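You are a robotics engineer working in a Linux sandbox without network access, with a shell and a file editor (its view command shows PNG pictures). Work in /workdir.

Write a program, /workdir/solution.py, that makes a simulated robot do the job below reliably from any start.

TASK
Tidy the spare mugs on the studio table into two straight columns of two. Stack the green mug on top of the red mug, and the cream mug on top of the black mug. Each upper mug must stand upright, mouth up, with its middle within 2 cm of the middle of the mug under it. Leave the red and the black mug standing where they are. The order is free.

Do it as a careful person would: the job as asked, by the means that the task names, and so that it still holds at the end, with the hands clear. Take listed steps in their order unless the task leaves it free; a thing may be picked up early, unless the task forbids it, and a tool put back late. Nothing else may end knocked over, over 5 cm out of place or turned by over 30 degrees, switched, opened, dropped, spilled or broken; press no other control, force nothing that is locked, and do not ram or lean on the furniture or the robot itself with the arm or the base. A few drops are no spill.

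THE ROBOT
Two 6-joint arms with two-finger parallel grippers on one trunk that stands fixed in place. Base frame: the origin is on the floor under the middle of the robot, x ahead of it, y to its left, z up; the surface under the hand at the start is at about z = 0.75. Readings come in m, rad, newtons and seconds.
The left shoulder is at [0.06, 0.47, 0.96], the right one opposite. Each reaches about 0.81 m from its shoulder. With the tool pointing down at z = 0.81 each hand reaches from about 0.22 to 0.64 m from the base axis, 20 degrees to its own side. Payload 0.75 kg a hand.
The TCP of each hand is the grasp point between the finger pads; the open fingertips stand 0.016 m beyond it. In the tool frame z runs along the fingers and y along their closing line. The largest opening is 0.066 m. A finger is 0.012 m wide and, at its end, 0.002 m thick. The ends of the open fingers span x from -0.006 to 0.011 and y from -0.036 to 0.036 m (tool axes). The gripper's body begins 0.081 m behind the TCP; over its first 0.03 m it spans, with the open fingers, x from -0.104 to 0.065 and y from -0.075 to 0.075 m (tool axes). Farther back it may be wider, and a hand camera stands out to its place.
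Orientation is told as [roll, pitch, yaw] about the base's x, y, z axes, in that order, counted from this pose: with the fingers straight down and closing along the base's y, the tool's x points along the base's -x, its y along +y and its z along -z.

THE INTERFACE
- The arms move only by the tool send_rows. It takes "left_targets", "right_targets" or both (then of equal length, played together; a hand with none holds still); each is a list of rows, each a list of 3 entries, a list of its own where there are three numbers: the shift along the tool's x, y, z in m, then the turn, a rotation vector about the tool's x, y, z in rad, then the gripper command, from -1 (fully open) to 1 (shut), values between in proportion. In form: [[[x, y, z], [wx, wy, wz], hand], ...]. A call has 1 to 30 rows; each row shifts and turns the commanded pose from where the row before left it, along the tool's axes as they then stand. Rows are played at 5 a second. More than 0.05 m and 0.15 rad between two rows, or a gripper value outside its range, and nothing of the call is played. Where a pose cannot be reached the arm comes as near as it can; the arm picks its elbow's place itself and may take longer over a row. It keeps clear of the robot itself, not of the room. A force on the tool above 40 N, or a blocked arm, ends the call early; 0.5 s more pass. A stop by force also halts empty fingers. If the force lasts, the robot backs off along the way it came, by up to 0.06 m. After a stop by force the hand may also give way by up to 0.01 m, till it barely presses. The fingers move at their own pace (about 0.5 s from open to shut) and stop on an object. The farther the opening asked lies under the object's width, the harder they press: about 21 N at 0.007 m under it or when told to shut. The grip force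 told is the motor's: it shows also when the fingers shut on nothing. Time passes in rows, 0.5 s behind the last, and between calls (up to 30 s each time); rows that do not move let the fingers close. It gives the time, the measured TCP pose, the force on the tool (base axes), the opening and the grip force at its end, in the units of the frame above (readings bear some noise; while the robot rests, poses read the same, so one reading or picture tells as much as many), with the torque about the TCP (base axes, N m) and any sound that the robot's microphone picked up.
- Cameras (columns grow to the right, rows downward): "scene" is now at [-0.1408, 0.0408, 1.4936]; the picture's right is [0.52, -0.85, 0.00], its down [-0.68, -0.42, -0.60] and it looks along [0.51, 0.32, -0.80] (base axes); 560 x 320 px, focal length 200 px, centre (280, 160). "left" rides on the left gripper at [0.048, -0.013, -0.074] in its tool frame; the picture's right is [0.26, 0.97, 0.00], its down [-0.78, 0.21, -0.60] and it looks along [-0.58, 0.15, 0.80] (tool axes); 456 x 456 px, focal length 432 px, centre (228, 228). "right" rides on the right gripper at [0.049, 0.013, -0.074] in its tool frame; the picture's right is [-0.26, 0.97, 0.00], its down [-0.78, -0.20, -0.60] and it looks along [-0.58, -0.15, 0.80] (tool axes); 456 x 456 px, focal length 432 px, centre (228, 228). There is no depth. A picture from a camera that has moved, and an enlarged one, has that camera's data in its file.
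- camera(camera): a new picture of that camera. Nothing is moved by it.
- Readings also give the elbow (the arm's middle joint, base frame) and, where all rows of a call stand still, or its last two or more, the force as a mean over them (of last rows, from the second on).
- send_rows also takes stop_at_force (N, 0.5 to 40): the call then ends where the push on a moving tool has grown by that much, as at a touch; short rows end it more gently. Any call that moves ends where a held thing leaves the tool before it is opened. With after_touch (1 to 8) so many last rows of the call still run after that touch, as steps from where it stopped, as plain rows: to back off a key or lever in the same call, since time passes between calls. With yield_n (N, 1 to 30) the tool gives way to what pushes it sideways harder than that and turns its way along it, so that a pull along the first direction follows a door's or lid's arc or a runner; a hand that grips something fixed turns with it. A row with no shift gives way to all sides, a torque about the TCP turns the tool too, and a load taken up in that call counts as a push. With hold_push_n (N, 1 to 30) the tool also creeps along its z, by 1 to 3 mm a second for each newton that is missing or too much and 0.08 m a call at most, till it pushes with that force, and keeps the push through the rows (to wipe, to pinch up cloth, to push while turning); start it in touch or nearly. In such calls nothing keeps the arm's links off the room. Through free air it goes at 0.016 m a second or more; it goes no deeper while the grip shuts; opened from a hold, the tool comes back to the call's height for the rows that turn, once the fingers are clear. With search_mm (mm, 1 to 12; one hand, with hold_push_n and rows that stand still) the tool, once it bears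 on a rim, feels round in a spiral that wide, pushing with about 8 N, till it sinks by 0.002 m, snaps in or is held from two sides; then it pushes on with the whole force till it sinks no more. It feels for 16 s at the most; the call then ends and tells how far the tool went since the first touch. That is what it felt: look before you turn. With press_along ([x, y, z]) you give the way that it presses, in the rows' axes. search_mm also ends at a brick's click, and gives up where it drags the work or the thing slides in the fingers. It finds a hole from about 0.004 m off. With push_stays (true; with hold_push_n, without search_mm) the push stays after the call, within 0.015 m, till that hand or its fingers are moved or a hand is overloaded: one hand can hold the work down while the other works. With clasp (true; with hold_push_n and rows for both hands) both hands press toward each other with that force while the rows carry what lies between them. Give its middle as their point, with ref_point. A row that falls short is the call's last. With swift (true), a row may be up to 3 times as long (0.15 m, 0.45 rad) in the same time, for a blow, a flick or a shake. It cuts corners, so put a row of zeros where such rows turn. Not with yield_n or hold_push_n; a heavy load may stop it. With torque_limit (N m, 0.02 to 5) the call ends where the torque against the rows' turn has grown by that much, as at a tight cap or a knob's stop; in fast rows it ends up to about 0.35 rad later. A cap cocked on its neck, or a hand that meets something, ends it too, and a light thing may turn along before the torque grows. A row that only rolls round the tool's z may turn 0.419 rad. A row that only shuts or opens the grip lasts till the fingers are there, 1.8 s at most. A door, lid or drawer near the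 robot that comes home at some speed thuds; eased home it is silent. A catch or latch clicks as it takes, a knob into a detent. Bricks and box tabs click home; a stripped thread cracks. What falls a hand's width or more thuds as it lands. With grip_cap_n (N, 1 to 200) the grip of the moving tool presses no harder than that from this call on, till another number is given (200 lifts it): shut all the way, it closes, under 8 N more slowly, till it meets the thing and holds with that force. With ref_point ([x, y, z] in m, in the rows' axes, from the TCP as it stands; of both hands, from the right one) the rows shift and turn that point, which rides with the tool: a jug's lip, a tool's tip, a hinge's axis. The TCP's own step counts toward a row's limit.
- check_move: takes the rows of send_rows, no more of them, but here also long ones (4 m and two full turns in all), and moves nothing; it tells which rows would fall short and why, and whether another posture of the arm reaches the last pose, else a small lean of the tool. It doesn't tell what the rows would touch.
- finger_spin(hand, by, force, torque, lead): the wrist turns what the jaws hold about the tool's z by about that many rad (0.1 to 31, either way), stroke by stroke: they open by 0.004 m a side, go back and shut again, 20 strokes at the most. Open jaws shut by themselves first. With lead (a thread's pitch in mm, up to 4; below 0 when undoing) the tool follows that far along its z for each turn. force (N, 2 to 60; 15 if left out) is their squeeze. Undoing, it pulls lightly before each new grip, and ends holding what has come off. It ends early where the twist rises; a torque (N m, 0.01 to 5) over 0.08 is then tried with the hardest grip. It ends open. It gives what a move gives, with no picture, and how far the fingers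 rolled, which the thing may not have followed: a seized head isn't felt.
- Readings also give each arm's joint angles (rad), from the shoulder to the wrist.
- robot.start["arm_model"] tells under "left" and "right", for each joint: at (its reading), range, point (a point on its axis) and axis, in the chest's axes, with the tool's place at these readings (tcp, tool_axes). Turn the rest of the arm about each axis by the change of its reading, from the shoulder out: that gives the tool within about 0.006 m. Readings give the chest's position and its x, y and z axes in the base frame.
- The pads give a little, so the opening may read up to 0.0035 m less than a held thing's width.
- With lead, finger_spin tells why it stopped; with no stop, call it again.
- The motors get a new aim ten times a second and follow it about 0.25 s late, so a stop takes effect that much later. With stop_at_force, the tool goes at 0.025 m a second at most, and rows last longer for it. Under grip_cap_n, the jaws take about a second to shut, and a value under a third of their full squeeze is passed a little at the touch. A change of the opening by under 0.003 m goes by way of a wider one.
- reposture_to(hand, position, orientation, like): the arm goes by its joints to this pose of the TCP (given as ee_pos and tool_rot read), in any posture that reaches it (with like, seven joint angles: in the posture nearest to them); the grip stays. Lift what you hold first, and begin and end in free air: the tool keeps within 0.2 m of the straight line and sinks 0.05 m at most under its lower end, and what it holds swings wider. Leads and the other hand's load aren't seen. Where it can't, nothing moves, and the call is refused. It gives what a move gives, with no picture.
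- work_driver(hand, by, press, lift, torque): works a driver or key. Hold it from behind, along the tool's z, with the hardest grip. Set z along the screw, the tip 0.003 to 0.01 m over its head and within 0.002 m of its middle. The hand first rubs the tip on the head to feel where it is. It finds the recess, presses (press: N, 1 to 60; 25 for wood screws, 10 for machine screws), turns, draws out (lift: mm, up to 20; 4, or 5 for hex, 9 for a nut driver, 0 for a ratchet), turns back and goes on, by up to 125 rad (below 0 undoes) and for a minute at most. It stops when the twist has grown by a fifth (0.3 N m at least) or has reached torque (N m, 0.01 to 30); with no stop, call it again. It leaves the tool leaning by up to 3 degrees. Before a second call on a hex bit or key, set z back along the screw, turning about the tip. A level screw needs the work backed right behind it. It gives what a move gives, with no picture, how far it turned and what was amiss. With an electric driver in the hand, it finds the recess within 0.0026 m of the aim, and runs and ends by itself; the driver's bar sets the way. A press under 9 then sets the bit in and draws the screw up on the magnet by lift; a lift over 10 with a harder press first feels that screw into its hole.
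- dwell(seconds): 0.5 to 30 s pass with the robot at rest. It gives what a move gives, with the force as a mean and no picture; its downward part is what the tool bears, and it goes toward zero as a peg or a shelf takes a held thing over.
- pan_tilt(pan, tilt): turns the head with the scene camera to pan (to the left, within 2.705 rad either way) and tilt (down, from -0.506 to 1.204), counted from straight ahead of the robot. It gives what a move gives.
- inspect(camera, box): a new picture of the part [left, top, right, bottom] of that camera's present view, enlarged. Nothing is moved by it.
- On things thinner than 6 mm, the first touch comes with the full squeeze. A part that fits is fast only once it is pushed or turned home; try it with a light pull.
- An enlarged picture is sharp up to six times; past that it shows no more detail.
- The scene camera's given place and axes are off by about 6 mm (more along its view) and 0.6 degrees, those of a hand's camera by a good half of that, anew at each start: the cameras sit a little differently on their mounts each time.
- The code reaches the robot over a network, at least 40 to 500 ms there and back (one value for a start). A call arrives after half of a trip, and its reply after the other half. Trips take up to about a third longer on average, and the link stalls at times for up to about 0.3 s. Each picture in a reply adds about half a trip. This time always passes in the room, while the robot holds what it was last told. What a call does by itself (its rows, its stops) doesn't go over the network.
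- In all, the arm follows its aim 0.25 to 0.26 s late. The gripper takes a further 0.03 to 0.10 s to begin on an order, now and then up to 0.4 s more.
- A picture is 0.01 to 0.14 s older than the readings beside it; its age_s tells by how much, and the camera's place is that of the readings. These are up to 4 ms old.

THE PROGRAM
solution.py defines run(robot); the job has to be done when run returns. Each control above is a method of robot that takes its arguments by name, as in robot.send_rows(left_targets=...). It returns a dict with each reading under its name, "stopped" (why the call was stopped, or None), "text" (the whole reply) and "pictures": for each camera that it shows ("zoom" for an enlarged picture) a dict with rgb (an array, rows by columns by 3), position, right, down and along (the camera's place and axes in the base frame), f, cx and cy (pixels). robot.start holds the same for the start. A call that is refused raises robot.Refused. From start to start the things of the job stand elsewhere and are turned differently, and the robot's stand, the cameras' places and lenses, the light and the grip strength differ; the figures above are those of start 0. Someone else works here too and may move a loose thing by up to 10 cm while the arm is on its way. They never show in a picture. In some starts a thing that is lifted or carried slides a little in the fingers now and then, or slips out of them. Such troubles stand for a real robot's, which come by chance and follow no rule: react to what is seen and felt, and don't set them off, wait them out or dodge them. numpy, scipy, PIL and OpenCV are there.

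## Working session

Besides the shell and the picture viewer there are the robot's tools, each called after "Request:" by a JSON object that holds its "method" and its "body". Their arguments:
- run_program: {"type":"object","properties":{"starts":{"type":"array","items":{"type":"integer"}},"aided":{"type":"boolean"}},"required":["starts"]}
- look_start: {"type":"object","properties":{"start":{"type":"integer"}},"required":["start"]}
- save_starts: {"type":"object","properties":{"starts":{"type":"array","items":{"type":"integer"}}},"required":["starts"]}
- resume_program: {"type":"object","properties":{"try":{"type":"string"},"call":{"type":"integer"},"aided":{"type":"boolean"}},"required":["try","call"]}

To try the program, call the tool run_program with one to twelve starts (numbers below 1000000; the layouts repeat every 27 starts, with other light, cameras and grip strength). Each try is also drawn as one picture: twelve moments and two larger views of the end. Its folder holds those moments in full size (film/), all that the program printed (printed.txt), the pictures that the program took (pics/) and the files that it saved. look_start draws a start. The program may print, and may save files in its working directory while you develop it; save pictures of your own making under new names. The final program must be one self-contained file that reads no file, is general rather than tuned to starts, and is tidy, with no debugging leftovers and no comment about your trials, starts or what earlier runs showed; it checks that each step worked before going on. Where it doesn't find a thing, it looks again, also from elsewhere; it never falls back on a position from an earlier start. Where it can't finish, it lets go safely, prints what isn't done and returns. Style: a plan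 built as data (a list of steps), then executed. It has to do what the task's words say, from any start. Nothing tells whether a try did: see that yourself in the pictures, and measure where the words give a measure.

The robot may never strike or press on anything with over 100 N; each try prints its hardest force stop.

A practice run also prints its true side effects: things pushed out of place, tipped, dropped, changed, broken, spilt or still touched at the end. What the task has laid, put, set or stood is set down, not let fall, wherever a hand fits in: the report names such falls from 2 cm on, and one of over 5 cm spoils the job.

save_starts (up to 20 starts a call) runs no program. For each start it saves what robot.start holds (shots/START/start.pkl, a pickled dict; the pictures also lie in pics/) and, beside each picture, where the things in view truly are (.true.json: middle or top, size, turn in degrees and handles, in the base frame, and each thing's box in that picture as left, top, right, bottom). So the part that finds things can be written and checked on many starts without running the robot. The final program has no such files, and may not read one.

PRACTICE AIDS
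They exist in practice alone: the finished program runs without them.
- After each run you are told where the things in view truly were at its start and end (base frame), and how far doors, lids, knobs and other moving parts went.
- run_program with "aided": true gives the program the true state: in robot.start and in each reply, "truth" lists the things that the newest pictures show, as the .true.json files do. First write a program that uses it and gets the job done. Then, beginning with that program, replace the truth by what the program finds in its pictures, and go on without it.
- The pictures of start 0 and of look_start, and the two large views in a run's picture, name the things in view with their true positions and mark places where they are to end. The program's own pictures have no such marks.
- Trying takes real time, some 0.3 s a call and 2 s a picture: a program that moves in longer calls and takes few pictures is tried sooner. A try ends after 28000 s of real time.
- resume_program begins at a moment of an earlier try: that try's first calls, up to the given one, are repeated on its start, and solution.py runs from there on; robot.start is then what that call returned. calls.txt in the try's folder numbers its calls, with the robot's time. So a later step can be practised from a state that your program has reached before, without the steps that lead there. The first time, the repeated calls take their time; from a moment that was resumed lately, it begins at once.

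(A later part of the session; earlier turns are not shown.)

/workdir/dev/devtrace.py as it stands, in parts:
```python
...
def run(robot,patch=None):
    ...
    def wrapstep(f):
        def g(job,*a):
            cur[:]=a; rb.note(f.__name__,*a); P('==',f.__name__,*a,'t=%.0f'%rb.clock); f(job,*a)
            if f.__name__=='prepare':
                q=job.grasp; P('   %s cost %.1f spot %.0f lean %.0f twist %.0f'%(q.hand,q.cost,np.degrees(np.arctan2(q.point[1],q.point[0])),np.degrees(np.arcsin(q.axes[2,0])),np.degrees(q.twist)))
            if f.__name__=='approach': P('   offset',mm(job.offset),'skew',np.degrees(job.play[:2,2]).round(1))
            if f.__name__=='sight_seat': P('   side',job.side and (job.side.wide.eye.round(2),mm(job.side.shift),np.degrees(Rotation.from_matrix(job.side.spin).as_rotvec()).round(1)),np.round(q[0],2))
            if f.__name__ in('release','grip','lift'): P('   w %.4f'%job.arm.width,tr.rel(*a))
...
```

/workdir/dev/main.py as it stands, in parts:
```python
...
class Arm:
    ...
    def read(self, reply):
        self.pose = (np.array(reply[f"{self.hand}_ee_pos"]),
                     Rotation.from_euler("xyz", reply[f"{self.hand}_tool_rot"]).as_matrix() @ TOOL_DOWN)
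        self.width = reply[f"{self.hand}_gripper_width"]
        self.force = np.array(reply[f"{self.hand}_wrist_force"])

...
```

```bash
cd /workdir; sed -n 460,1000p dev/main.py
```

```text
    """Where the tool stands for its camera to see the whole mouth of a mug."""
    return top - R @ VIEWED_RIM


@dataclass
class Grasp:
    """A pinch of the wall: the tool's pose in the mug's frame, and the handles' angle in the stack."""
    hand: str
    point: np.ndarray
    axes: np.ndarray
    twist: float
    cost: float

    def on(self, mug):
        return mug.foot + mug.frame @ self.point, mug.frame @ self.axes


def rank_grasps(upper, lower, others, eye):
    """Grasps by their cost in reach, room, the head camera's view and the handles' alignment."""
    spot, side, lean, twist = np.radians(
        lattice(np.arange(60, 301, 10), [-90, 90], np.arange(-20, 21, 5), np.arange(-40, 41, 10))).T
    point = flat(spot) * (RADIUS - WALL / 2) + UP * (HEIGHT - GRIP_DEPTH)
    axes = yawed(spot + side) @ TOOL_DOWN @ turn(np.multiply.outer(lean, [0, 1, 0]))
    spin = yawed(lower.yaw + twist)
    pick = upper.foot + point @ upper.frame.T, upper.frame @ axes
    place = lower.seat + np.einsum("nij,nj->ni", spin, point), spin @ axes
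    at_pick = hand_points(*pick)
    behind = np.minimum(at_pick[..., 0] - upper.foot[0] - RADIUS, TABLE_Z + 0.17 - at_pick[..., 2]).max(1)
    edges, *_ = outline(upper.colour, lower.seat + UP * 0.015, UP, eye, 12)
    hidden = Hand(place[0] + UP * 0.015, place[1]).hides(edges, eye)
    cost = (crowding(at_pick, [lower, *others]) + crowding(hand_points(*place), others) + over(behind, 0, 0.025)
            + over(hidden[:, 12:].mean(1), 0, 0.25)
            + over(abs(lean), 0, np.radians(20)) + 3 * abs(lean) + over(abs(twist), 0, np.radians(30))
            + over(abs(wrap(spot)), np.radians(90), np.radians(45)))
    lift = lower.top[2] + CLEARANCE - upper.foot[2]
    grasps = []
    for hand in SHOULDER:
        rolls = wrist_roll(hand, *pick), wrist_roll(hand, *place)
        total = (cost + np.maximum(strain(hand, pick[0] + UP * lift, pick[1]),
                                   strain(hand, viewing_place(upper.top, pick[1]), pick[1]))
                 + strain(hand, place[0] + UP * CLEARANCE, place[1]) + 0.03 * (abs(rolls[0]) + abs(rolls[1] - rolls[0])))
        grasps += [Grasp(hand, point[i], axes[i], twist[i], total[i]) for i in np.argsort(total)[:20]]
    return sorted(grasps, key=lambda grasp: grasp.cost)


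def side_post(hand, target, blockers, busy):
    """A pose from which this hand's camera sees the target mug from the side, away from the busy places."""
    lens, sight = LENS[hand]
    edges, *_ = outline(target.colour, np.array([target.foot, target.seat + UP * HOVER]), UP, SHOULDER[hand], 12)
    posts = []
    for bearing, rise, distance in lattice(np.radians(np.arange(50, 131, 10)), np.radians([30, 36, 42]), [0.4, 0.5]):
        bearing *= np.sign(SHOULDER[hand][1])
        outward = flat(bearing) * np.cos(rise) + UP * np.sin(rise)
        eye, R = target.top + distance * outward, yawed(bearing + np.pi) @ TOOL_DOWN
        R = tipping(R @ sight, -outward) @ R
        p = eye - R @ lens
        hidden = np.any([blocker.hides(edges.reshape(-1, 3), eye) for blocker in blockers], 0).mean()
        cost = (strain(hand, p, R) + over(hidden, 0, 0.3) + over(abs(np.cos(bearing)), 0, 0.9) + 0.5 * rise + distance
                + over(p[2], TRAVEL_Z + 0.01, TRAVEL_Z) + over(p[0], 0.42, 0.45) + over(p[0], 0.24, 0.2)
                + over(norm((np.array(busy) - p)[:, :2]).min(), 0.3, 0.26))
        posts.append((cost, p, R))
    return min(posts, key=lambda post: post[0])[1:]


# ---------------------------------------------------------------- moving

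class Arm:
    """One arm: the pose that it was told (aim) and the pose that it reads."""

    def __init__(self, robot, hand):
        self.robot, self.hand, self.grip = robot, hand, -1.0
        self.read(robot.start)
        self.aim = self.pose

    def read(self, reply):
        self.pose = (np.array(reply[f"{self.hand}_ee_pos"]),
                     Rotation.from_euler("xyz", reply[f"{self.hand}_tool_rot"]).as_matrix() @ TOOL_DOWN)
        self.width = reply[f"{self.hand}_gripper_width"]
        self.force = np.array(reply[f"{self.hand}_wrist_force"])

    def rows(self, start, end, step, spin):
        """Eased rows along a straight line, with the wrist rolling the way that stays within its range."""
        (p0, R0), (p1, R1) = start, end
        swing = (wrist_roll(self.hand, *end) - wrist_roll(self.hand, *start)
                 + wrap(heading(self.hand, *end) - heading(self.hand, *start)))
        rest = Rotation.from_matrix(R0.T @ yawed(-swing) @ R1).as_rotvec()
        speeds = np.ones(1 + int(max(norm(p1 - p0) / step, (abs(swing) + norm(rest)) / spin)))
        if len(speeds) > 2:
            speeds = np.r_[1 / 3, 2 / 3, speeds[1:], 2 / 3, 1 / 3]
        shares = np.r_[0, np.cumsum(speeds)] / speeds.sum()
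        axes = [yawed(swing * share) @ R0 @ turn(rest * share) for share in shares]
        return [[(a.T @ (p1 - p0) * share).tolist(), Rotation.from_matrix(a.T @ b).as_rotvec().tolist(), self.grip]
                for a, b, share in zip(axes, axes[1:], np.diff(shares))]

    def move(self, p, R=None, step=0.035, **options):
        """Moves the aim to a pose, or as near as the arm reaches; tells whether nothing stopped it."""
        R = self.aim[1] if R is None else R
        place = wrist(self.hand, p, R)
        beyond = max(0, norm(place[:2]) - np.sqrt(REACH ** 2 - place[2] ** 2))
        end = p - beyond * flat(heading(self.hand, p, R)), R
        rows = self.rows(self.aim, end, step, 0.11)
        for first in range(0, len(rows), 30):
            reply = self.robot.send_rows(**{f"{self.hand}_targets": rows[first:first + 30]}, **options)
            self.read(reply)
            if reply["stopped"] or "out of reach" in reply["text"]:
                self.aim = self.pose
                return False
        self.aim = end
        return True

    def shift(self, offset, step=0.01, **options):
        return self.move(self.aim[0] + offset, step=step, **options)

    def come_down_to(self, p, R):
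        """Arrives from above, always the same way, so that the joints' friction leaves the same lag each time."""
        bearing = heading(self.hand, p, R)
        return (self.move(p + 0.04 * UP - 0.005 * flat(bearing) + 0.006 * flat(bearing + np.pi / 2), R, step=0.02)
                and self.move(p, R, step=0.012))

    def set_fingers(self, opening):
        self.grip = 1 - 2 * opening / FULL_OPENING
        self.move(self.aim[0])

    def park(self, place):
        place = np.array(place) * [1, np.sign(SHOULDER[self.hand][1]), 1]
        if norm(self.aim[0] - place) > 0.001:
            if self.pose[0][2] < TRAVEL_Z - 0.02:
                self.move(np.r_[self.aim[0][:2], TRAVEL_Z], step=0.025)
            self.grip = -1.0
            self.move(place, TOOL_DOWN)


# ---------------------------------------------------------------- the job

class Job:
    """The steps of stacking one mug on another. Mugs are kept as the head camera sees them."""

    def __init__(self, robot):
        self.robot = robot
        self.arms = {hand: Arm(robot, hand) for hand in SHOULDER}
        self.head, self.facing, self.levelled = Camera(robot, "scene"), None, False
        self.mugs = {}
        self.arm = self.grasp = None
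        self.offset = np.zeros(3)   # from a place in the head camera's view to the same in the arm's readings
        self.play = np.eye(3)       # how the hand's camera sees the room turned, through the wrist's play
        self.hold = None            # the held mug as last seen, with the arm's pose at that time
        self.side = None            # the free hand's camera, once it is matched to the head's

    def others(self, *colours):
        return [mug for colour, mug in self.mugs.items() if colour not in colours]

    # -- finding the mugs

    def guesses(self, colour):
        """Where a mug may be: where it was, on the mug that it belongs on, or anywhere on the table."""
        if colour in self.mugs:
            yield self.mugs[colour]
        if dict(STACKS).get(colour) in self.mugs:
            yield Mug(colour, self.mugs[dict(STACKS)[colour]].seat, UP)
        yield from self.head.look(np.r_[np.mean(TABLE_AREA, 1), TABLE_Z], 0.38).places_on_table(colour)

    def locate(self, colour):
        for guess in self.guesses(colour):
            view = self.head.look(guess.middle, 0.09, self.others(colour))
            if not guess.on_table:
                mug = find([view], guess, 0.02, (0.02, 0.02, 0.15), lean=0.15)
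            else:
                mug = find([view], guess, 0.02, STANDING if self.levelled else (0.02, 0.02, 0.03))
            if mug:
                self.mugs[colour] = view.with_handle(mug)
                return True
        return False

    def level_head(self):
        """Corrects the head camera so that the mugs stand upright on the table."""
        eye, mugs = self.head.wide.eye, self.others()
        spin = tipping(unit(np.median([mug.axis for mug in mugs], 0)), UP)
        new = eye + UP * (TABLE_Z - np.median([mug.moved(spin, eye, eye).foot[2] for mug in mugs]))
        self.head.correct(spin, eye, new)
        for mug in mugs:
            sight = spin @ (mug.middle - eye)
            middle = new + sight * (TABLE_Z + HEIGHT / 2 - new[2]) / sight[2]
            self.mugs[mug.colour] = replace(mug, foot=middle - UP * HEIGHT / 2, axis=UP)
        self.levelled = True

    def survey(self):
        """Finds the mugs with the hands out of the way, and looks from elsewhere for any that is missing."""
        missing = [colour for stack in STACKS for colour in stack]
        for pan, tilt, place in OUTLOOKS:
            for arm in self.arms.values():
                arm.park(place)
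            if self.facing != (pan, tilt):
                self.robot.pan_tilt(pan=pan, tilt=tilt)
                self.facing = pan, tilt
                self.head.refresh()
            for upper, lower in STACKS:
                if upper in missing and self.locate(upper):
                    missing.remove(upper)
                covered = upper not in missing and not self.mugs[upper].on_table and lower in self.mugs
                if lower in missing and (covered or self.locate(lower)):
                    missing.remove(lower)
            if not missing:
                break
        if not self.levelled and len(self.mugs) > 1:
            self.level_head()
        if missing:
            raise Setback(f"no standing {' or '.join(missing)} mug is in sight")

    def is_stacked(self, upper, lower):
        if upper not in self.mugs or lower not in self.mugs:
            return False
        mug, base = self.mugs[upper], self.mugs[lower]
        return norm(mug.foot - base.seat) < 0.012 and mug.tilt < 5

    # -- the held mug

    @property
    def held(self):
        """Where the held mug is, going by the arm's move since it was last seen."""
        mug, (p0, R0) = self.hold
        p, R = self.arm.pose
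        return mug.moved(R @ R0.T, p0 - self.offset, p - self.offset)

    @property
    def hand(self):
        return Hand(self.arm.pose[0] - self.offset, self.arm.pose[1])

    def check_hold(self):
        if not 0.002 < self.arm.width < 0.011:
            self.hold = None
            raise Setback("the fingers do not hold the mug's wall")

    def watch(self, upper, lower):
        """Measures the held mug, from two sides if the free hand's camera is set up."""
        self.check_hold()
        guess, base = self.held, self.mugs[lower]
        blockers = [self.hand, replace(base, foot=base.foot + UP * 0.006), *self.others(upper, lower)]
        views = [camera.look(guess.middle, 0.095, blockers) for camera in (self.head, self.side) if camera]
        mug = (find(views, guess, 0.005, (0.01, 0.01, 0.1), support=0.75)
               or find(views, guess, 0.035, (0.02, 0.02, 0.15), lean=0.15)
               or find(views[:1], guess, 0.035, (0.02, 0.02, 0.15), lean=0.15))
        self.dbg = views
        if not mug:
            raise Setback(f"the held {upper} mug cannot be made out")
        self.hold = mug, self.arm.pose
        return mug

    def aim_for(self, foot, yaw=None, lag=None):
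        """The aim that brings the held mug upright with its foot to a place, if the arm lags as it does now."""
        mug, (p, R) = self.held, self.arm.aim
        if lag is not None:
            p = self.arm.pose[0] - lag
        spin = yawed(0.0 if yaw is None else yaw - mug.yaw) @ tipping(mug.axis, UP)
        return foot + self.offset + spin @ (p - self.offset - mug.foot), spin @ R

    def bring(self, foot, yaw=None):
        """Carries the held mug roughly to a place, making up for any sag."""
        for _ in range(3):
            arrived = self.arm.move(*self.aim_for(foot, yaw), step=0.02)
            self.check_hold()
            if not arrived:
                raise Setback("the arm is held up")
            if self.held.foot[2] > foot[2] - 0.008:
                break

    # -- the steps

    def prepare(self, upper, lower):
        """Chooses the grasp, and sets the free hand where its camera looks at the lower mug from the side."""
        mug, base, others = self.mugs[upper], self.mugs[lower], self.others(upper, lower)
        self.grasp = rank_grasps(mug, base, others, self.head.wide.eye)[0]
        self.arm, self.offset, self.side = self.arms[self.grasp.hand], np.zeros(3), None
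        holder = Hand(*self.grasp.on(Mug(upper, base.seat + UP * HOVER, UP, base.yaw + self.grasp.twist)))
        free = self.arms[OTHER[self.grasp.hand]]
        free.move(*side_post(free.hand, base, [holder, *others], [mug.foot, base.foot]))

    def approach(self, upper, _):
        """Brings the hand over the mug and measures with its camera where the mug stands for this arm."""
        mug, arm = self.mugs[upper], self.arm
        _, R = self.grasp.on(mug)
        place = viewing_place(mug.top, R)
        arm.move(np.r_[place[:2], max(place[2], TRAVEL_Z)], R)
        arm.move(place, R)
        seen = find([Camera(self.robot, arm.hand).wide], mug, 0.035, (0.03, 0.02, 0.08))
        if not seen:
            raise Setback(f"the {upper} mug is not where it was")
        self.play = tipping(mug.axis, seen.axis)
        self.offset = seen.moved(self.play.T, arm.pose[0], arm.pose[0]).top - mug.top

    def sight_rim(self, mug):
        """Checks with the hand's camera that the rim is still at the fingers, and refines its place."""
        tcp = self.arm.pose[0]
        expected = mug.moved(self.play, tcp - self.offset, tcp)
        seen, support = refine([Camera(self.robot, self.arm.hand).wide], expected, (0.004, 0.002, 0.01))
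        self.dbg = support, seen.top - expected.top
        if support < 0.3:
            raise Setback(f"the {mug.colour} mug is no longer at the fingers")
        self.offset += self.play.T @ (seen.top - expected.top)

    def grip(self, upper, _):
        """Lowers the fingers round the wall and shuts them."""
        mug, arm = self.mugs[upper], self.arm
        p, R = self.grasp.on(mug)
        arm.grip = 1 - 2 * OPENING / FULL_OPENING
        arm.move(p + self.offset + mug.axis * 0.058, R, step=0.015)
        self.sight_rim(mug)
        arm.shift(p + self.offset + mug.axis * 0.005 - arm.pose[0], stop_at_force=20)
        self.sight_rim(mug)
        if norm(p + self.offset - arm.pose[0]) > 0.02:
            raise Setback("the fingers did not get round the wall")
        arm.shift(p + self.offset - arm.pose[0])
        arm.set_fingers(0)
        self.hold = mug, arm.pose
        self.check_hold()

    def lift(self, _, lower):
        self.bring(np.r_[self.held.foot[:2], self.mugs[lower].top[2] + CLEARANCE])

    def carry(self, upper, lower):
        """Carries the mug to just short of the lower one and sees how it hangs in the fingers."""
        base = self.mugs[lower]
        above = base.top + UP * CLEARANCE
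        back = (self.held.foot - above) * [1, 1, 0]
        short = above + unit(back) * min(norm(back), STANDOFF)
        self.bring(short, base.yaw + self.grasp.twist)
        mug = self.watch(upper, lower)
        if mug.foot[2] < above[2] - 0.012 or mug.tilt > 5:
            self.bring(short)

    def sight_seat(self, upper, lower):
        """Finds the lower mug again, and matches the free hand's camera to the head's by it."""
        base, blockers = self.mugs[lower], [self.held, self.hand, *self.others(upper, lower)]
        base = find([self.head.look(base.middle, 0.09, blockers)], base, 0.015, STANDING)
        if not base:
            raise Setback(f"the {lower} mug is not where it was")
        self.mugs[lower] = base
        side = Camera(self.robot, OTHER[self.arm.hand])
        for half_height, spread, sway in ((0.15, 0.06, (0.03, 0.03, 0.1)), (0.085, 0.005, (0.01, 0.01, 0.03))):
            seen = find([side.look(base.middle, half_height, blockers)], base, spread, sway)
            if not seen:
                return
            side.correct(tipping(seen.axis, UP), seen.top, base.top)
        self.side = side

    def line_up(self, upper, lower):
        """Brings the mug upright just over its seat, coming down anew until it is seen to be there."""
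        target = self.mugs[lower].seat + UP * HOVER
        self.bring(self.mugs[lower].top + UP * CLEARANCE)
        lag = 0.004 * UP
        for slack in (1, 1, 1, 1.3, 1.6, 2, 2.5):
            self.arm.come_down_to(*self.aim_for(target, lag=lag))
            lag = None
            mug = self.watch(upper, lower)
            miss = mug.foot - target
            if norm(miss[:2]) < 0.0012 * slack and mug.tilt < 1.2 * slack and abs(miss[2]) < 0.005:
                return
        raise Setback(f"the {upper} mug cannot be lined up")

    def set_down(self, upper, lower):
        """Lowers the mug until the arm, which then lags more, shows that the seat bears it."""
        arm, seat = self.arm, self.mugs[lower].seat
        lag = arm.pose[0][2] - arm.aim[0][2]
        arm.shift(UP * (seat[2] + 0.002 - self.held.foot[2]), step=0.004)
        for _ in range(5):
            if arm.pose[0][2] - arm.aim[0][2] > lag + 0.002:
                break
            arm.shift(-0.002 * UP)
        mug = self.watch(upper, lower)
        if norm(mug.foot - seat) > 0.005 or mug.tilt > 4:
            raise Setback(f"the {upper} mug does not sit in its seat")

    def release(self, upper, _):
        self.mugs[upper], self.hold = self.held, None
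        self.arm.set_fingers(0.03)
        self.arm.shift(UP * 0.09, step=0.015)

    def verify(self, upper, lower):
        self.survey()
        if not self.is_stacked(upper, lower):
            raise Setback(f"the {upper} mug does not stand straight on the {lower} one")

    def let_go(self):
        """Sets a held mug down where it was picked up, and takes the hand away."""
        if self.hold:
            try:
                home = self.mugs[self.hold[0].colour]
                self.bring(np.r_[self.held.foot[:2], TABLE_Z + HEIGHT + CLEARANCE])
                self.bring(np.r_[home.foot[:2], TABLE_Z + HEIGHT + CLEARANCE], home.yaw)
                self.arm.move(*self.aim_for(home.foot - UP * 0.003, lag=0.004 * UP), step=0.008)
            except Setback:
                pass
            self.hold = None
        if self.arm and self.arm.pose[0][2] < TRAVEL_Z - 0.02:
            self.arm.set_fingers(OPENING)
            self.arm.shift(UP * 0.09, step=0.015)


STEPS = [Job.prepare, Job.approach, Job.grip, Job.lift, Job.carry, Job.sight_seat, Job.line_up, Job.set_down,
         Job.release, Job.verify]


def run(robot):
    job = Job(robot)
    for _ in range(ATTEMPTS):
        try:
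            job.survey()
            plan = [(step, stack) for stack in STACKS if not job.is_stacked(*stack) for step in STEPS]
            for step, stack in plan:
                step(job, *stack)
            break
        except Setback as setback:
            print(f"Setback: {setback}.")
            job.let_go()
    for upper, lower in STACKS:
        print(f"{upper} on {lower}: {'done' if job.is_stacked(upper, lower) else 'NOT done'}")
```

```bash
cd /workdir; python3 - <<'E'
s=open('dev/devtrace.py').read()
s=s.replace("q=job.grasp; P('   %s cost %.1f spot %.0f lean %.0f twist %.0f'%(q.hand,q.cost,np.degrees(np.arctan2(q.point[1],q.point[0])),np.degrees(np.arcsin(q.axes[2,0])),np.degrees(q.twist)))",
"gr=job.grasp; P('   %s cost %.1f spot %.0f lean %.0f twist %.0f'%(gr.hand,gr.cost,np.degrees(np.arctan2(gr.point[1],gr.point[0])),np.degrees(np.arcsin(gr.axes[2,0])),np.degrees(gr.twist)))")
open('dev/devtrace.py','w').write(s)
E
grep -n "gr=job" dev/devtrace.py; cat dev/fits.py; cat dev/lib.py
```

```text
43:                gr=job.grasp; P('   %s cost %.1f spot %.0f lean %.0f twist %.0f'%(gr.hand,gr.cost,np.degrees(np.arctan2(gr.point[1],gr.point[0])),np.degrees(np.arcsin(gr.axes[2,0])),np.degrees(gr.twist)))
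"""Draws logged fits: python3 fits.py run colour first count"""
from data import *
import main, cv2
from main import *
def mkview(d):
    v=View.__new__(View); v.__dict__.update(d); v.rgb=v.rgb.astype(np.float32); v.blurred={}; return v
def draw(v,m,z=2,size=400):
    im=cv2.resize(v.rgb.astype(np.uint8),None,fx=z,fy=z,interpolation=cv2.INTER_CUBIC)
    if m is not None:
        pix=v.edges(m.colour,m.foot,m.axis,48)[1]; miss,_,clear,seen=v.misses(m,0.001)
        for q,a,s in zip(pix,clear*(abs(miss)<.4),seen):
            cv2.circle(im,tuple((np.clip(q,-999,999)*z*8-4).astype(int)),12,(0,0,255) if not s else (0,255,255) if a>.3 else (255,0,255),-1,cv2.LINE_AA,3)
    w=im.shape[1]; return cv2.resize(im[:,(w-im.shape[0])//2:(w+im.shape[0])//2],(size,size),interpolation=cv2.INTER_AREA)
def logged(run):
    step=None
    for k,kw,r in lib.load('/workdir/runs/'+run):
        if k=='note' and kw[0]=='fit': yield step,kw
        elif k=='note': step=kw
if __name__=='__main__':
    run,col,a,n=sys.argv[1],sys.argv[2],int(sys.argv[3]),int(sys.argv[4]); ims=[]
    F=[f for f in logged(run) if col in('all',f[1][1])]
    for i,(step,kw) in enumerate(F):
        if a<=i<a+n:
            print(i,step,kw[1],kw[2] and kw[2].foot,np.round(kw[3],2))
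            ims+=[draw(mkview(d),kw[2] or kw[5]) for d in kw[4]]
    tile(ims,min(len(ims),4))
import numpy as np, pickle
from scipy.spatial.transform import Rotation as Rot
R0=np.diag([-1.,1,-1])
np.set_printoptions(precision=4,suppress=True,linewidth=200)
def pose(r,h): return np.array(r[h+'_ee_pos']), Rot.from_euler('xyz',r[h+'_tool_rot']).as_matrix()@R0
def E(e): return Rot.from_euler('xyz',e).as_matrix()@R0
def rows(p0,Ra,p1,Rb,g,step=0.03):
    rv=Rot.from_matrix(Ra.T@Rb).as_rotvec()
    n=int(max(1,np.ceil(np.linalg.norm(p1-p0)/step),np.ceil(np.linalg.norm(rv)/0.12)))
    out=[]
    for i in range(n):
        Ri=Ra@Rot.from_rotvec(rv*i/n).as_matrix()
        out.append([(Ri.T@(p1-p0)/n).tolist(),(rv/n).tolist(),g])
    return out
class Log:
    def __init__(s,robot):
        s.r=robot; s.start=robot.start; s.Refused=robot.Refused; s.n=0
        s.f=open('log.pkl','wb'); pickle.dump(('start',{},robot.start),s.f)
    def note(s,*a): pickle.dump(('note',a,{}),s.f); s.f.flush()
    def __getattr__(s,k):
        def f(**kw):
            r=getattr(s.r,k)(**kw); pickle.dump((k,kw,r),s.f); s.f.flush(); return r
        return f
def load(d):
    f=open(d+'/log.pkl','rb'); o=[]
    while True:
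        try: o.append(pickle.load(f))
        except EOFError: return o
def axis(t):
    a=np.radians(t['yaw']); return np.array(t['centre'])-0.0188*np.array([np.cos(a),np.sin(a),0])
def mugs(r): return [t for t in r.get('truth',[]) if t['name']=='mug' and t['centre'][1]<0.62]
def near(r,p): return min(mugs(r),key=lambda t:np.linalg.norm(axis(t)-p))
def proj(c,P):
    d=np.asarray(P)-c['position']; z=d@c['along']
    return np.stack([c['cx']+c['f']*(d@c['right'])/z,c['cy']+c['f']*(d@c['down'])/z],-1)
def zoom(robot,c,P,k=6):
    u,v=proj(c,P); w,h=280/k,160/k
    u=np.clip(u,w,560-w);v=np.clip(v,h,320-h)
    return robot.inspect(camera='scene',box=[float(u-w),float(v-h),float(u+w),float(v+h)])
class Arm:
    def __init__(s,robot,h):
        s.r=robot;s.h=h;s.p,s.R=pose(robot.start,h);s.g=-1
    def go(s,p=None,R=None,g=None,step=0.03,**kw):
        p=s.p if p is None else np.array(p,float);R=s.R if R is None else R
        if g is not None:s.g=g
        rr=rows(s.p,s.R,p,R,s.g,step)
        for i in range(0,len(rr),30):
            r=s.r.send_rows(**{s.h+'_targets':rr[i:i+30]},**kw)
        s.p,s.R=p,R; h=s.h
        print('go',p,'->',r[h+'_ee_pos'],r[h+'_tool_rot'],'F',r[h+'_wrist_force'],'w',r[h+'_gripper_width'],r[h+'_grip_force'],r['stopped'],r['clock'])
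        return r
```

Request:
{"method": "run_program", "body": {"starts": [0,1,2], "aided": true}}

```text
start 0: the program ran to its end; ended at 125 s after 89 calls; force stops 0; side effects: none; picture: runs/011_start0/film.png
truly, at the start (base frame, m): mug middle [0.418, 0.353, 0.797], turned -90.0 degrees; mug middle [0.331, 0.093, 0.797], turned -6.0 degrees; mug middle [0.273, -0.116, 0.797], turned -90.0 degrees; mug middle [0.404, -0.036, 0.797], turned 57.0 degrees; guest boom swivel middle [0.504, 0.221, 0.847], turned to -0.0 degrees (shut 0.0, open 40.0); host boom swivel middle [0.514, -0.137, 0.847], turned to -0.0 degrees (shut 0.0, open 40.0); sticky notes middle [0.53, 0.335, 0.755], turned -84.0 degrees; highlighter middle [0.502, 0.469, 0.758], turned 8.0 degrees; index card middle [0.53, 0.05, 0.75], its own corners [[0.489, 0.111, 0.75], [0.495, -0.016, 0.75], [0.571, -0.012, 0.75], [0.565, 0.115, 0.75]], 100% lying open; guest boom arm middle [0.76, 0.266, 0.948], turned to -0.0 degrees (shut 0.0, open 45.0); marker pen middle [0.56, 0.46, 0.758], turned -5.0 degrees; highlighter cap middle [0.496, 0.516, 0.759], turned 8.0 degrees; binder clip middle [0.51, -0.24, 0.758], turned -70.0 degrees
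truly, at the end (base frame, m): mug middle [0.331, 0.096, 0.889], turned 3.0 degrees; mug middle [0.331, 0.093, 0.797], turned -6.0 degrees; mug middle [0.399, -0.034, 0.889], turned 75.0 degrees; mug middle [0.404, -0.036, 0.797], turned 57.0 degrees; guest fader middle [0.34, -0.585, 0.788], slid to 0.06 (shut 0.0, open 0.06); guest mute button middle [0.372, -0.585, 0.783], slid to -0.0 (shut 0.0, open 0.002); guest gain knob middle [0.413, -0.585, 0.789], turned to 135.0 degrees (shut 0.0, open 270.0); host fader middle [0.34, -0.635, 0.788], slid to 0.06 (shut 0.0, open 0.06); host mute button middle [0.372, -0.635, 0.783], slid to -0.0 (shut 0.0, open 0.002); host gain knob middle [0.413, -0.635, 0.789], turned to 135.0 degrees (shut 0.0, open 270.0); memory card middle [0.491, -0.447, 0.751], turned -78.0 degrees; highlighter middle [0.502, 0.469, 0.758], turned 8.0 degrees; guest boom swivel middle [0.504, 0.221, 0.847], turned to -0.0 degrees (shut 0.0, open 40.0); memory card middle [0.496, -0.402, 0.751], turned -98.0 degrees; highlighter cap middle [0.496, 0.516, 0.759], turned 8.0 degrees; dial middle [0.38, 0.68, 0.798], turned to 0.0 degrees (shut 0.0, open 355.0)
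truly, parts that move: guest boom swivel turns from 0 (shut) to 40 (open) degrees: -0 at the start, -0 to -0 on the way, -0 at the end; host boom swivel turns from 0 (shut) to 40 (open) degrees: -0 at the start, -0 to -0 on the way, -0 at the end; guest boom arm turns from 0 (shut) to 45 (open) degrees: -0 at the start, -0 to -0 on the way, -0 at the end; dial turns from 0 (shut) to 355 (open) degrees: 0 at the start, 0 to 0 on the way, 0 at the end; guest fader slides from 0 (shut) to 60 (open) mm: 60 at the start, 60 to 60 on the way, 60 at the end; guest mute button slides from 0 (shut) to 2 (open) mm: -0 at the start, -0 to -0 on the way, -0 at the end; guest gain knob turns from 0 (shut) to 270 (open) degrees: 135 at the start, 135 to 135 on the way, 135 at the end; host fader slides from 0 (shut) to 60 (open) mm: 60 at the start, 60 to 60 on the way, 60 at the end
green on red: done
cream on black: done

start 1: the program ran to its end; ended at 150 s after 110 calls; force stops 0; side effects: none; picture: runs/011_start1/film.png
truly, at the start (base frame, m): mug middle [0.344, 0.164, 0.797], turned -90.0 degrees; mug middle [0.236, 0.062, 0.797], turned -107.0 degrees; mug middle [0.37, -0.298, 0.797], turned -90.0 degrees; mug middle [0.325, -0.099, 0.797], turned 63.0 degrees; guest boom swivel middle [0.454, 0.171, 0.847], turned to -0.0 degrees (shut 0.0, open 40.0); host boom swivel middle [0.464, -0.187, 0.847], turned to -0.0 degrees (shut 0.0, open 40.0); binder clip middle [0.46, -0.29, 0.758], turned -70.0 degrees; index card middle [0.48, 0.0, 0.75], its own corners [[0.439, 0.061, 0.75], [0.445, -0.065, 0.75], [0.521, -0.062, 0.75], [0.515, 0.065, 0.75]], 100% lying open; sticky notes middle [0.48, 0.285, 0.755], turned -84.0 degrees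; pen middle [0.53, -0.36, 0.755], turned -86.0 degrees; host boom arm middle [0.716, -0.205, 0.939], turned to -0.0 degrees (shut 0.0, open 45.0); guest boom arm middle [0.71, 0.216, 0.948], turned to -0.0 degrees (shut 0.0, open 45.0); memory card middle [0.446, -0.452, 0.751], turned -98.0 degrees; highlighter middle [0.452, 0.419, 0.758], turned 8.0 degrees; marker pen middle [0.51, 0.41, 0.758], turned -5.0 degrees; memory card middle [0.441, -0.497, 0.751], turned -78.0 degrees
truly, at the end (base frame, m): mug middle [0.233, 0.063, 0.889], turned -116.0 degrees; mug middle [0.236, 0.062, 0.797], turned -108.0 degrees; mug middle [0.324, -0.098, 0.889], turned 66.0 degrees; mug middle [0.325, -0.099, 0.797], turned 64.0 degrees; dial middle [0.33, 0.63, 0.798], turned to 0.0 degrees (shut 0.0, open 355.0); highlighter cap middle [0.446, 0.466, 0.759], turned 8.0 degrees; memory card middle [0.446, -0.452, 0.751], turned -98.0 degrees; highlighter middle [0.452, 0.419, 0.758], turned 8.0 degrees; memory card middle [0.441, -0.497, 0.751], turned -78.0 degrees; guest gain knob middle [0.363, -0.635, 0.789], turned to 135.0 degrees (shut 0.0, open 270.0); guest fader middle [0.29, -0.635, 0.788], slid to 0.06 (shut 0.0, open 0.06); guest mute button middle [0.322, -0.635, 0.783], slid to -0.0 (shut 0.0, open 0.002); sponge middle [0.46, 0.55, 0.766]; kitchen timer middle [0.33, 0.63, 0.767], turned -80.0 degrees; binder clip middle [0.46, -0.29, 0.758], turned -70.0 degrees; recording console cord middle [0.454, -0.584, 0.758]
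truly, parts that move: guest boom swivel turns from 0 (shut) to 40 (open) degrees: -0 at the start, -0 to -0 on the way, -0 at the end; host boom swivel turns from 0 (shut) to 40 (open) degrees: -0 at the start, -0 to -0 on the way, -0 at the end; host boom arm turns from 0 (shut) to 45 (open) degrees: -0 at the start, -0 to -0 on the way, -0 at the end; guest boom arm turns from 0 (shut) to 45 (open) degrees: -0 at the start, -0 to -0 on the way, -0 at the end; dial turns from 0 (shut) to 355 (open) degrees: 0 at the start, 0 to 0 on the way, 0 at the end; guest gain knob turns from 0 (shut) to 270 (open) degrees: 135 at the start, 135 to 135 on the way, 135 at the end; guest fader slides from 0 (shut) to 60 (open) mm: 60 at the start, 60 to 60 on the way, 60 at the end; guest mute button slides from 0 (shut) to 2 (open) mm: -0 at the start, -0 to -0 on the way, -0 at the end
Setback: the fingers do not hold the mug's wall.
green on red: done
cream on black: done

start 2: the program ran to its end; ended at 144 s after 102 calls; force stops 0; side effects: none; picture: runs/011_start2/film.png
truly, at the start (base frame, m): mug middle [0.387, 0.394, 0.797], turned -90.0 degrees; mug middle [0.315, 0.174, 0.797], turned 114.0 degrees; mug middle [0.323, -0.36, 0.797], turned -90.0 degrees; mug middle [0.351, -0.083, 0.797], turned 159.0 degrees; guest boom swivel middle [0.504, 0.221, 0.847], turned to -0.0 degrees (shut 0.0, open 40.0); host boom swivel middle [0.514, -0.137, 0.847], turned to -0.0 degrees (shut 0.0, open 40.0); index card middle [0.53, 0.05, 0.75], its own corners [[0.489, 0.111, 0.75], [0.495, -0.015, 0.75], [0.571, -0.011, 0.75], [0.565, 0.115, 0.75]], 100% lying open; sticky notes middle [0.53, 0.335, 0.755], turned -84.0 degrees; binder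 clip middle [0.51, -0.24, 0.758], turned -70.0 degrees; highlighter middle [0.502, 0.469, 0.758], turned 8.0 degrees
truly, at the end (base frame, m): mug middle [0.32, 0.176, 0.889], turned 97.0 degrees; mug middle [0.315, 0.174, 0.797], turned 114.0 degrees; mug middle [0.351, -0.083, 0.889], turned 158.0 degrees; mug middle [0.351, -0.084, 0.797], turned 159.0 degrees; guest fader middle [0.34, -0.585, 0.788], slid to 0.06 (shut 0.0, open 0.06); guest mute button middle [0.372, -0.585, 0.783], slid to -0.0 (shut 0.0, open 0.002); guest gain knob middle [0.413, -0.585, 0.789], turned to 135.0 degrees (shut 0.0, open 270.0); host mute button middle [0.372, -0.635, 0.783], slid to -0.0 (shut 0.0, open 0.002); host gain knob middle [0.413, -0.635, 0.789], turned to 135.0 degrees (shut 0.0, open 270.0); memory card middle [0.491, -0.447, 0.751], turned -78.0 degrees; highlighter middle [0.502, 0.469, 0.758], turned 8.0 degrees; highlighter cap middle [0.496, 0.516, 0.759], turned 8.0 degrees; guest boom swivel middle [0.504, 0.221, 0.847], turned to -0.0 degrees (shut 0.0, open 40.0); memory card middle [0.496, -0.402, 0.751], turned -98.0 degrees; dial middle [0.38, 0.68, 0.798], turned to 0.0 degrees (shut 0.0, open 355.0); recording console cord middle [0.504, -0.534, 0.758]
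truly, parts that move: guest boom swivel turns from 0 (shut) to 40 (open) degrees: -0 at the start, -0 to -0 on the way, -0 at the end; host boom swivel turns from 0 (shut) to 40 (open) degrees: -0 at the start, -0 to -0 on the way, -0 at the end; dial turns from 0 (shut) to 355 (open) degrees: 0 at the start, 0 to 0 on the way, 0 at the end; guest gain knob turns from 0 (shut) to 270 (open) degrees: 135 at the start, 135 to 135 on the way, 135 at the end; music fader slides from 0 (shut) to 60 (open) mm: 0 at the start, 0 to 0 on the way, 0 at the end; guest fader slides from 0 (shut) to 60 (open) mm: 60 at the start, 60 to 60 on the way, 60 at the end; host gain knob turns from 0 (shut) to 270 (open) degrees: 135 at the start, 135 to 135 on the way, 135 at the end; guest mute button slides from 0 (shut) to 2 (open) mm: -0 at the start, -0 to -0 on the way, -0 at the end
green on red: done
cream on black: done
```

```bash
cd /workdir; for k in 0 1 2; do echo "#### $k"; cat runs/011_start$k/out.txt; done
```

```text
#### 0
   survey green [ 106.5  274.5  -91.5] tilt 0.0 yaws -90 -8 T mid[ 105.7  276.8  -91.5] tilt 0 -90.0 -6.0
   survey cream [-120.8  -46.2  -91.5] tilt 0.0 yaws -90 57 T mid[-120.8  -45.4  -91.5] tilt 0 -90.0 57.0
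== prepare green red t=8
   left cost 1.1 spot -90 lean 5 twist 10
== approach green red t=16
   offset [  -2.0   -0.3    2.4] skew [-1.5  0.4]
== grip green red t=22
   confirm 0.86 [   0.0   -2.1   -0.0]
   confirm 0.83 [   0.3   -0.4   -0.1]
   w 0.0038 T mid[ 102.7  275.8  -90.5] tilt 2
== lift green red t=30
   w 0.0038 T mid[ 102.0  274.8   43.5] tilt 2
== carry green red t=33
   see foot [  25.4   92.2   50.7] ax [ 8.  -1.9] q0.98 mid [  32.1   90.6   50.2] T mid[  27.9   90.1   51.5] tilt 8 lag [   0.1    2.9   -0.8] F [-11.  13.  -7.]
== sight_seat green red t=40
   side (array([ 0.3 , -0.35,  1.09]), '[ -11.1   -3.7   -7.0]', array([ 1.2, -1.7, -0. ])) [0.86 0.8 ]
== line_up green red t=40
   see foot [  -0.5    0.2   18.3] ax [-0.8 -0.2] q0.93 mid [  -1.2    0.0   18.3] T mid[  -1.1    0.1   18.5] tilt 1 lag [   1.8   -0.2    3.7] F [2. 0. 2.]
== set_down green red t=45
   see foot [   0.5    0.1    0.1] ax [-1.  -0.2] q0.84 mid [  -0.3   -0.1    0.1] T mid[  -0.1    0.1    0.5] tilt 1 lag [   2.4   -0.8    5.8] F [ 3. -3.  7.]
== release green red t=50
   w 0.0297 T mid[  -0.1    0.1    0.5] tilt 1
== verify green red t=54
   survey green [   1.0    0.2   -1.1] tilt 0.7 yaws 5 -8 T mid[  -0.1    0.1    0.5] tilt 1 3.0 -6.0
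   survey cream [-120.7  -46.0  -91.5] tilt 0.0 yaws -90 57 T mid[-120.8  -45.4  -91.5] tilt 0 -90.0 57.0
== prepare cream black t=64
   right cost 1.2 spot -160 lean 5 twist 10
== approach cream black t=70
   offset [   5.3    1.5    4.6] skew [0.4 1.2]
== grip cream black t=80
   confirm 0.69 [   0.7   -1.7    0.5]
   confirm 0.69 [   0.1   -0.0   -0.6]
   w 0.0042 T mid[-117.4  -38.6  -90.5] tilt 0
== lift cream black t=88
   w 0.0042 T mid[-117.1  -38.6   44.5] tilt 1
== carry cream black t=92
   see foot [ -93.1  -38.6   47.8] ax [1.9 1.3] q0.93 mid [ -91.5  -37.5   47.8] T mid[ -91.6  -38.4   47.5] tilt 2 lag [  -0.2    1.1  -12.2] F [14. 18. -0.]
== sight_seat cream black t=100
   side (array([0.39, 0.38, 1.09]), '[  -0.1    2.2   -6.8]', array([-0.2,  1.6, -0. ])) [0.73 0.58]
== line_up cream black t=100
   see foot [   0.4    0.8   16.1] ax [-0.4 -0.3] q0.81 mid [  -0.0    0.6   16.1] T mid[   0.4   -0.4   16.5] tilt 1 lag [  -0.5    1.1    4.3] F [1. 2. 4.]
== set_down cream black t=106
   see foot [   0.6    0.5   -0.4] ax [-0.6 -0.5] q0.81 mid [   0.1    0.1   -0.4] T mid[   0.4   -0.4    0.5] tilt 1 lag [  -0.3    0.6    7.2] F [ 6.  6. 10.]
== release cream black t=111
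   w 0.0302 T mid[   0.4   -0.4    0.5] tilt 1
== verify cream black t=115
   survey green [   0.8    0.2   -0.8] tilt 0.7 yaws 5 -8 T mid[  -0.1    0.1    0.5] tilt 1 3.0 -6.0
   survey cream [   1.5    0.4   -0.9] tilt 1.0 yaws 75 58 T mid[   0.4   -0.4    0.5] tilt 1 75.0 57.0
>> green on red: done
>> cream on black: done
#### 1
   survey green [ 103.7  102.7  -91.5] tilt 0.0 yaws -88 -105 T mid[ 102.5  102.8  -91.5] tilt 0 -90.0 -107.0
   survey cream [  52.5 -165.6  -91.5] tilt 0.0 yaws -90 62 T mid[  53.5 -163.4  -91.5] tilt 0 -90.0 63.0
== prepare green red t=7
   left cost 0.7 spot 160 lean 0 twist 0
== approach green red t=15
   offset [  -6.7   -2.7    2.5] skew [-0.2  1.2]
== grip green red t=20
   confirm 0.75 [   1.1   -0.2   -0.3]
   confirm 0.92 [   0.2   -0.0   -0.2]
   w 0.0035 T mid[ 100.8  105.8  -90.5] tilt 0
== lift green red t=28
      STOP stopped in row 10 (left hand): the held thing left the tool; the commanded pose is now the measured one 
>> Setback: the fingers do not hold the mug's wall.
   survey green [ 112.8  132.5  -91.5] tilt 0.0 yaws -88 -107 T mid[ 111.5  132.8  -91.5] tilt 0 -90.0 -107.0
   survey cream [  52.3 -165.5  -91.5] tilt 0.0 yaws -90 62 T mid[  53.5 -163.4  -91.5] tilt 0 -90.0 63.0
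== prepare green red t=42
   left cost 0.7 spot 160 lean 0 twist 0
== approach green red t=48
   offset [  -6.6   -2.6    2.8] skew [-0.3  1.2]
== grip green red t=53
   confirm 0.74 [   1.0   -0.0   -0.7]
   confirm 0.90 [   0.4   -0.2   -0.3]
   w 0.0040 T mid[ 110.2  134.8  -90.5] tilt 1
== lift green red t=60
   w 0.0035 T mid[ 112.8  134.8   25.5] tilt 4
== carry green red t=64
   see foot [  65.6   72.6   36.2] ax [-2.5  1.1] q0.84 mid [  63.5   73.5   36.1] T mid[  63.2   73.2   35.5] tilt 3 lag [  -1.4    2.1   -0.3] F [-9. 10. -6.]
== sight_seat green red t=66
   side (array([ 0.23, -0.37,  1.1 ]), '[ -12.4  -11.0   -0.1]', array([-0.8, -1.2, -0. ])) [0.92 0.86]
== line_up green red t=66
   see foot [   0.5    3.4    9.6] ax [ 0.2 -1.5] q0.80 mid [   0.7    2.2    9.6] T mid[   0.7    1.9    9.5] tilt 1 lag [   0.5    0.4    2.2] F [ 2. -1.  4.]
   see foot [  -0.0   -0.6   17.7] ax [0.2 0.1] q0.83 mid [   0.1   -0.5   17.7] T mid[  -0.6   -0.9   18.5] tilt 0 lag [   0.8    0.2    2.9] F [ 2. -1.  4.]
== set_down green red t=76
   see foot [   0.1   -0.8    0.2] ax [ 0.2 -0. ] q0.82 mid [   0.3   -0.8    0.2] T mid[   0.7   -1.1   -0.5] tilt 0 lag [   1.0   -0.3    5.0] F [ 0. -2.  6.]
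== release green red t=80
   w 0.0306 T mid[  -0.6    0.0    0.5] tilt 0
== verify green red t=84
   survey green [   1.9    0.2   -1.7] tilt 0.4 yaws -115 -108 T mid[  -0.6    0.0    0.5] tilt 0 -116.0 -108.0
   survey cream [  52.3 -165.4  -91.5] tilt 0.0 yaws -90 62 T mid[  53.5 -163.4  -91.5] tilt 0 -90.0 63.0
== prepare cream black t=93
   right cost 0.1 spot -90 lean 0 twist 0
== approach cream black t=100
   offset [  -6.6   -2.6   -5.0] skew [ 0.6 -1.9]
== grip cream black t=106
   confirm 0.84 [   1.8   -3.2    1.0]
   confirm 0.77 [   0.5    1.7    1.4]
   w 0.0038 T mid[  53.9 -162.5  -90.5] tilt 1
== lift cream black t=114
   w 0.0038 T mid[  52.9 -165.5   45.5] tilt 2
== carry cream black t=117
   see foot [  20.4 -105.9   56.4] ax [2.5 2.5] q0.95 mid [  22.5 -103.8   56.3] T mid[  24.3 -104.1   54.5] tilt 4 lag [  -0.1   -1.9    0.4] F [-12. -10.  -7.]
== sight_seat cream black t=123
   side (array([0.32, 0.32, 1.09]), '[   0.4    4.5   -6.0]', array([ 0.1,  0.3, -0. ])) [0.88 0.83]
== line_up cream black t=123
   see foot [   4.0   -1.2   15.5] ax [-0.8  1.9] q0.75 mid [   3.4    0.3   15.5] T mid[   3.6   -0.3   15.5] tilt 2 lag [   2.4    0.3    5.3] F [0. 0. 4.]
   see foot [   0.1   -0.1   15.9] ax [0.3 0.2] q0.75 mid [   0.3    0.0   15.9] T mid[   0.6   -0.3   16.5] tilt 0 lag [   2.9    0.5    4.2] F [1. 2. 4.]
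== set_down cream black t=133
   see foot [  -0.1   -0.4   -0.5] ax [0.  0.7] q0.76 mid [  -0.1    0.2   -0.5] T mid[  -0.4   -0.3    0.5] tilt 1 lag [   2.2   -0.3    6.6] F [2. 4. 9.]
== release cream black t=136
   w 0.0304 T mid[  -0.4    0.7    0.5] tilt 1
== verify cream black t=140
   survey green [   1.7    0.1   -1.6] tilt 0.4 yaws -115 -108 T mid[  -0.6    0.0    0.5] tilt 0 -116.0 -108.0
   survey cream [  -1.6   -0.0    1.7] tilt 0.9 yaws 65 62 T mid[  -0.4    0.7    0.5] tilt 1 66.0 64.0
>> green on red: done
>> cream on black: done
#### 2
   survey green [  66.2  254.1  -91.5] tilt 0.0 yaws -88 113 T mid[  64.4  256.0  -91.5] tilt 0 -90.0 114.0
   survey cream [ -46.1 -252.1  -91.5] tilt 0.0 yaws -90 157 T mid[ -45.6 -251.5  -91.5] tilt 0 -90.0 159.0
== prepare green red t=8
   left cost 0.1 spot -90 lean 0 twist 0
== approach green red t=18
   offset [   1.6   -7.9    9.3] skew [0.4 0.3]
== grip green red t=24
   confirm 0.82 [   0.6    1.3   -0.1]
   confirm 0.85 [  -0.0    0.7   -1.6]
   w 0.0050 T mid[  61.6  247.5  -90.5] tilt 0
== lift green red t=32
   w 0.0049 T mid[  61.3  249.6   42.5] tilt 0
== carry green red t=36
   see foot [  15.3   93.1   53.8] ax [1.8 0.5] q0.93 mid [  16.8   93.5   53.8] T mid[  14.0   92.6   55.5] tilt 2 lag [  -1.5    1.7    0.7] F [-12.   7.  -7.]
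== sight_seat green red t=42
   side (array([ 0.31, -0.28,  1.1 ]), '[  -6.9   -5.3    0.3]', array([2., 1., 0.])) [0.95 0.83]
== line_up green red t=42
   see foot [  -0.4   -1.7   19.6] ax [-0.9  0.3] q0.90 mid [  -1.1   -1.5   19.6] T mid[  -2.0   -1.4   19.5] tilt 1 lag [   0.2    0.0    4.9] F [ 2. -0.  4.]
   see foot [   1.5    0.8   16.6] ax [-0.1  0. ] q0.90 mid [   1.5    0.9   16.6] T mid[   1.0    1.6   16.5] tilt 0 lag [   1.7    0.7    4.5] F [ 2. -0.  4.]
   see foot [  -0.1   -0.3   16.8] ax [-0.1  0. ] q0.90 mid [  -0.1   -0.3   16.8] T mid[  -1.0   -0.4   17.5] tilt 0 lag [   1.5    0.4    4.7] F [2. 0. 3.]
== set_down green red t=57
   see foot [   0.2   -0.3   -0.3] ax [0.2 0.2] q0.88 mid [   0.4   -0.2   -0.3] T mid[  -0.4    0.5   -0.5] tilt 0 lag [   2.0    0.2    7.9] F [ 3. -0.  8.]
== release green red t=62
   w 0.0301 T mid[  -0.4    0.5    0.5] tilt 0
== verify green red t=67
   survey green [   1.1    0.2   -0.8] tilt 0.2 yaws 97 113 T mid[  -0.4    0.5    0.5] tilt 0 97.0 114.0
   survey cream [ -46.3 -252.1  -91.5] tilt 0.0 yaws -90 157 T mid[ -45.6 -251.5  -91.5] tilt 0 -90.0 159.0
== prepare cream black t=77
   right cost 0.4 spot -90 lean 0 twist 0
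== approach cream black t=84
   offset [   9.0   -0.7   -2.8] skew [-1.2  2. ]
== grip cream black t=90
   confirm 0.88 [   0.0    1.7   -0.4]
   confirm 0.87 [  -0.4    0.3    0.2]
   w 0.0036 T mid[ -47.2 -251.5  -91.5] tilt 0
== lift cream black t=98
   w 0.0036 T mid[ -50.2 -248.5   14.5] tilt 4
== carry cream black t=102
      nofit cream [0.35 0.39]
   see foot [ -20.1  -97.2   16.7] ax [-0.9  0.6] q0.94 mid [ -20.8  -96.8   16.6] T mid[ -18.1  -98.3   14.5] tilt 1 lag [  -1.1   -1.3    0.0] F [ -8. -10.  -6.]
== sight_seat cream black t=109
   side (array([0.42, 0.34, 1.09]), '[ -15.1   -2.8   -7.7]', array([ 0.2, -0.2,  0. ])) [0.96 0.93]
== line_up cream black t=109
   see foot [   2.4   -1.7    6.9] ax [0.5 0.4] q0.84 mid [   2.9   -1.4    6.9] T mid[   2.9   -2.3    7.5] tilt 1 lag [  -0.3    1.1   -4.4] F [ 9. 12.  2.]
   see foot [  -1.4   -0.9   10.1] ax [0.7 0.6] q0.83 mid [  -0.8   -0.4   10.1] T mid[  -1.1   -1.3   10.5] tilt 1 lag [  -0.3    1.4  -11.6] F [14. 20.  2.]
   see foot [   0.1   -0.1   14.5] ax [0.1 0. ] q0.79 mid [   0.2   -0.1   14.5] T mid[  -0.1   -0.3   15.5] tilt 0 lag [  -0.2    1.7  -14.4] F [16. 22.  2.]
== set_down cream black t=124
   see foot [   0.7   -0.4   -0.1] ax [-0.  -0.1] q0.83 mid [   0.7   -0.5   -0.1] T mid[   0.9   -0.3   -0.5] tilt 0 lag [   0.2    1.1  -10.5] F [17. 23.  6.]
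== release cream black t=129
   w 0.0303 T mid[  -0.1    0.7    0.5] tilt 1
== verify cream black t=134
   survey green [   0.9    0.2   -0.7] tilt 0.2 yaws 97 113 T mid[  -0.4    0.5    0.5] tilt 0 97.0 114.0
   survey cream [  -1.6   -0.1    2.1] tilt 1.2 yaws 157 157 T mid[  -0.1    0.7    0.5] tilt 1 158.0 159.0
>> green on red: done
>> cream on black: done
```

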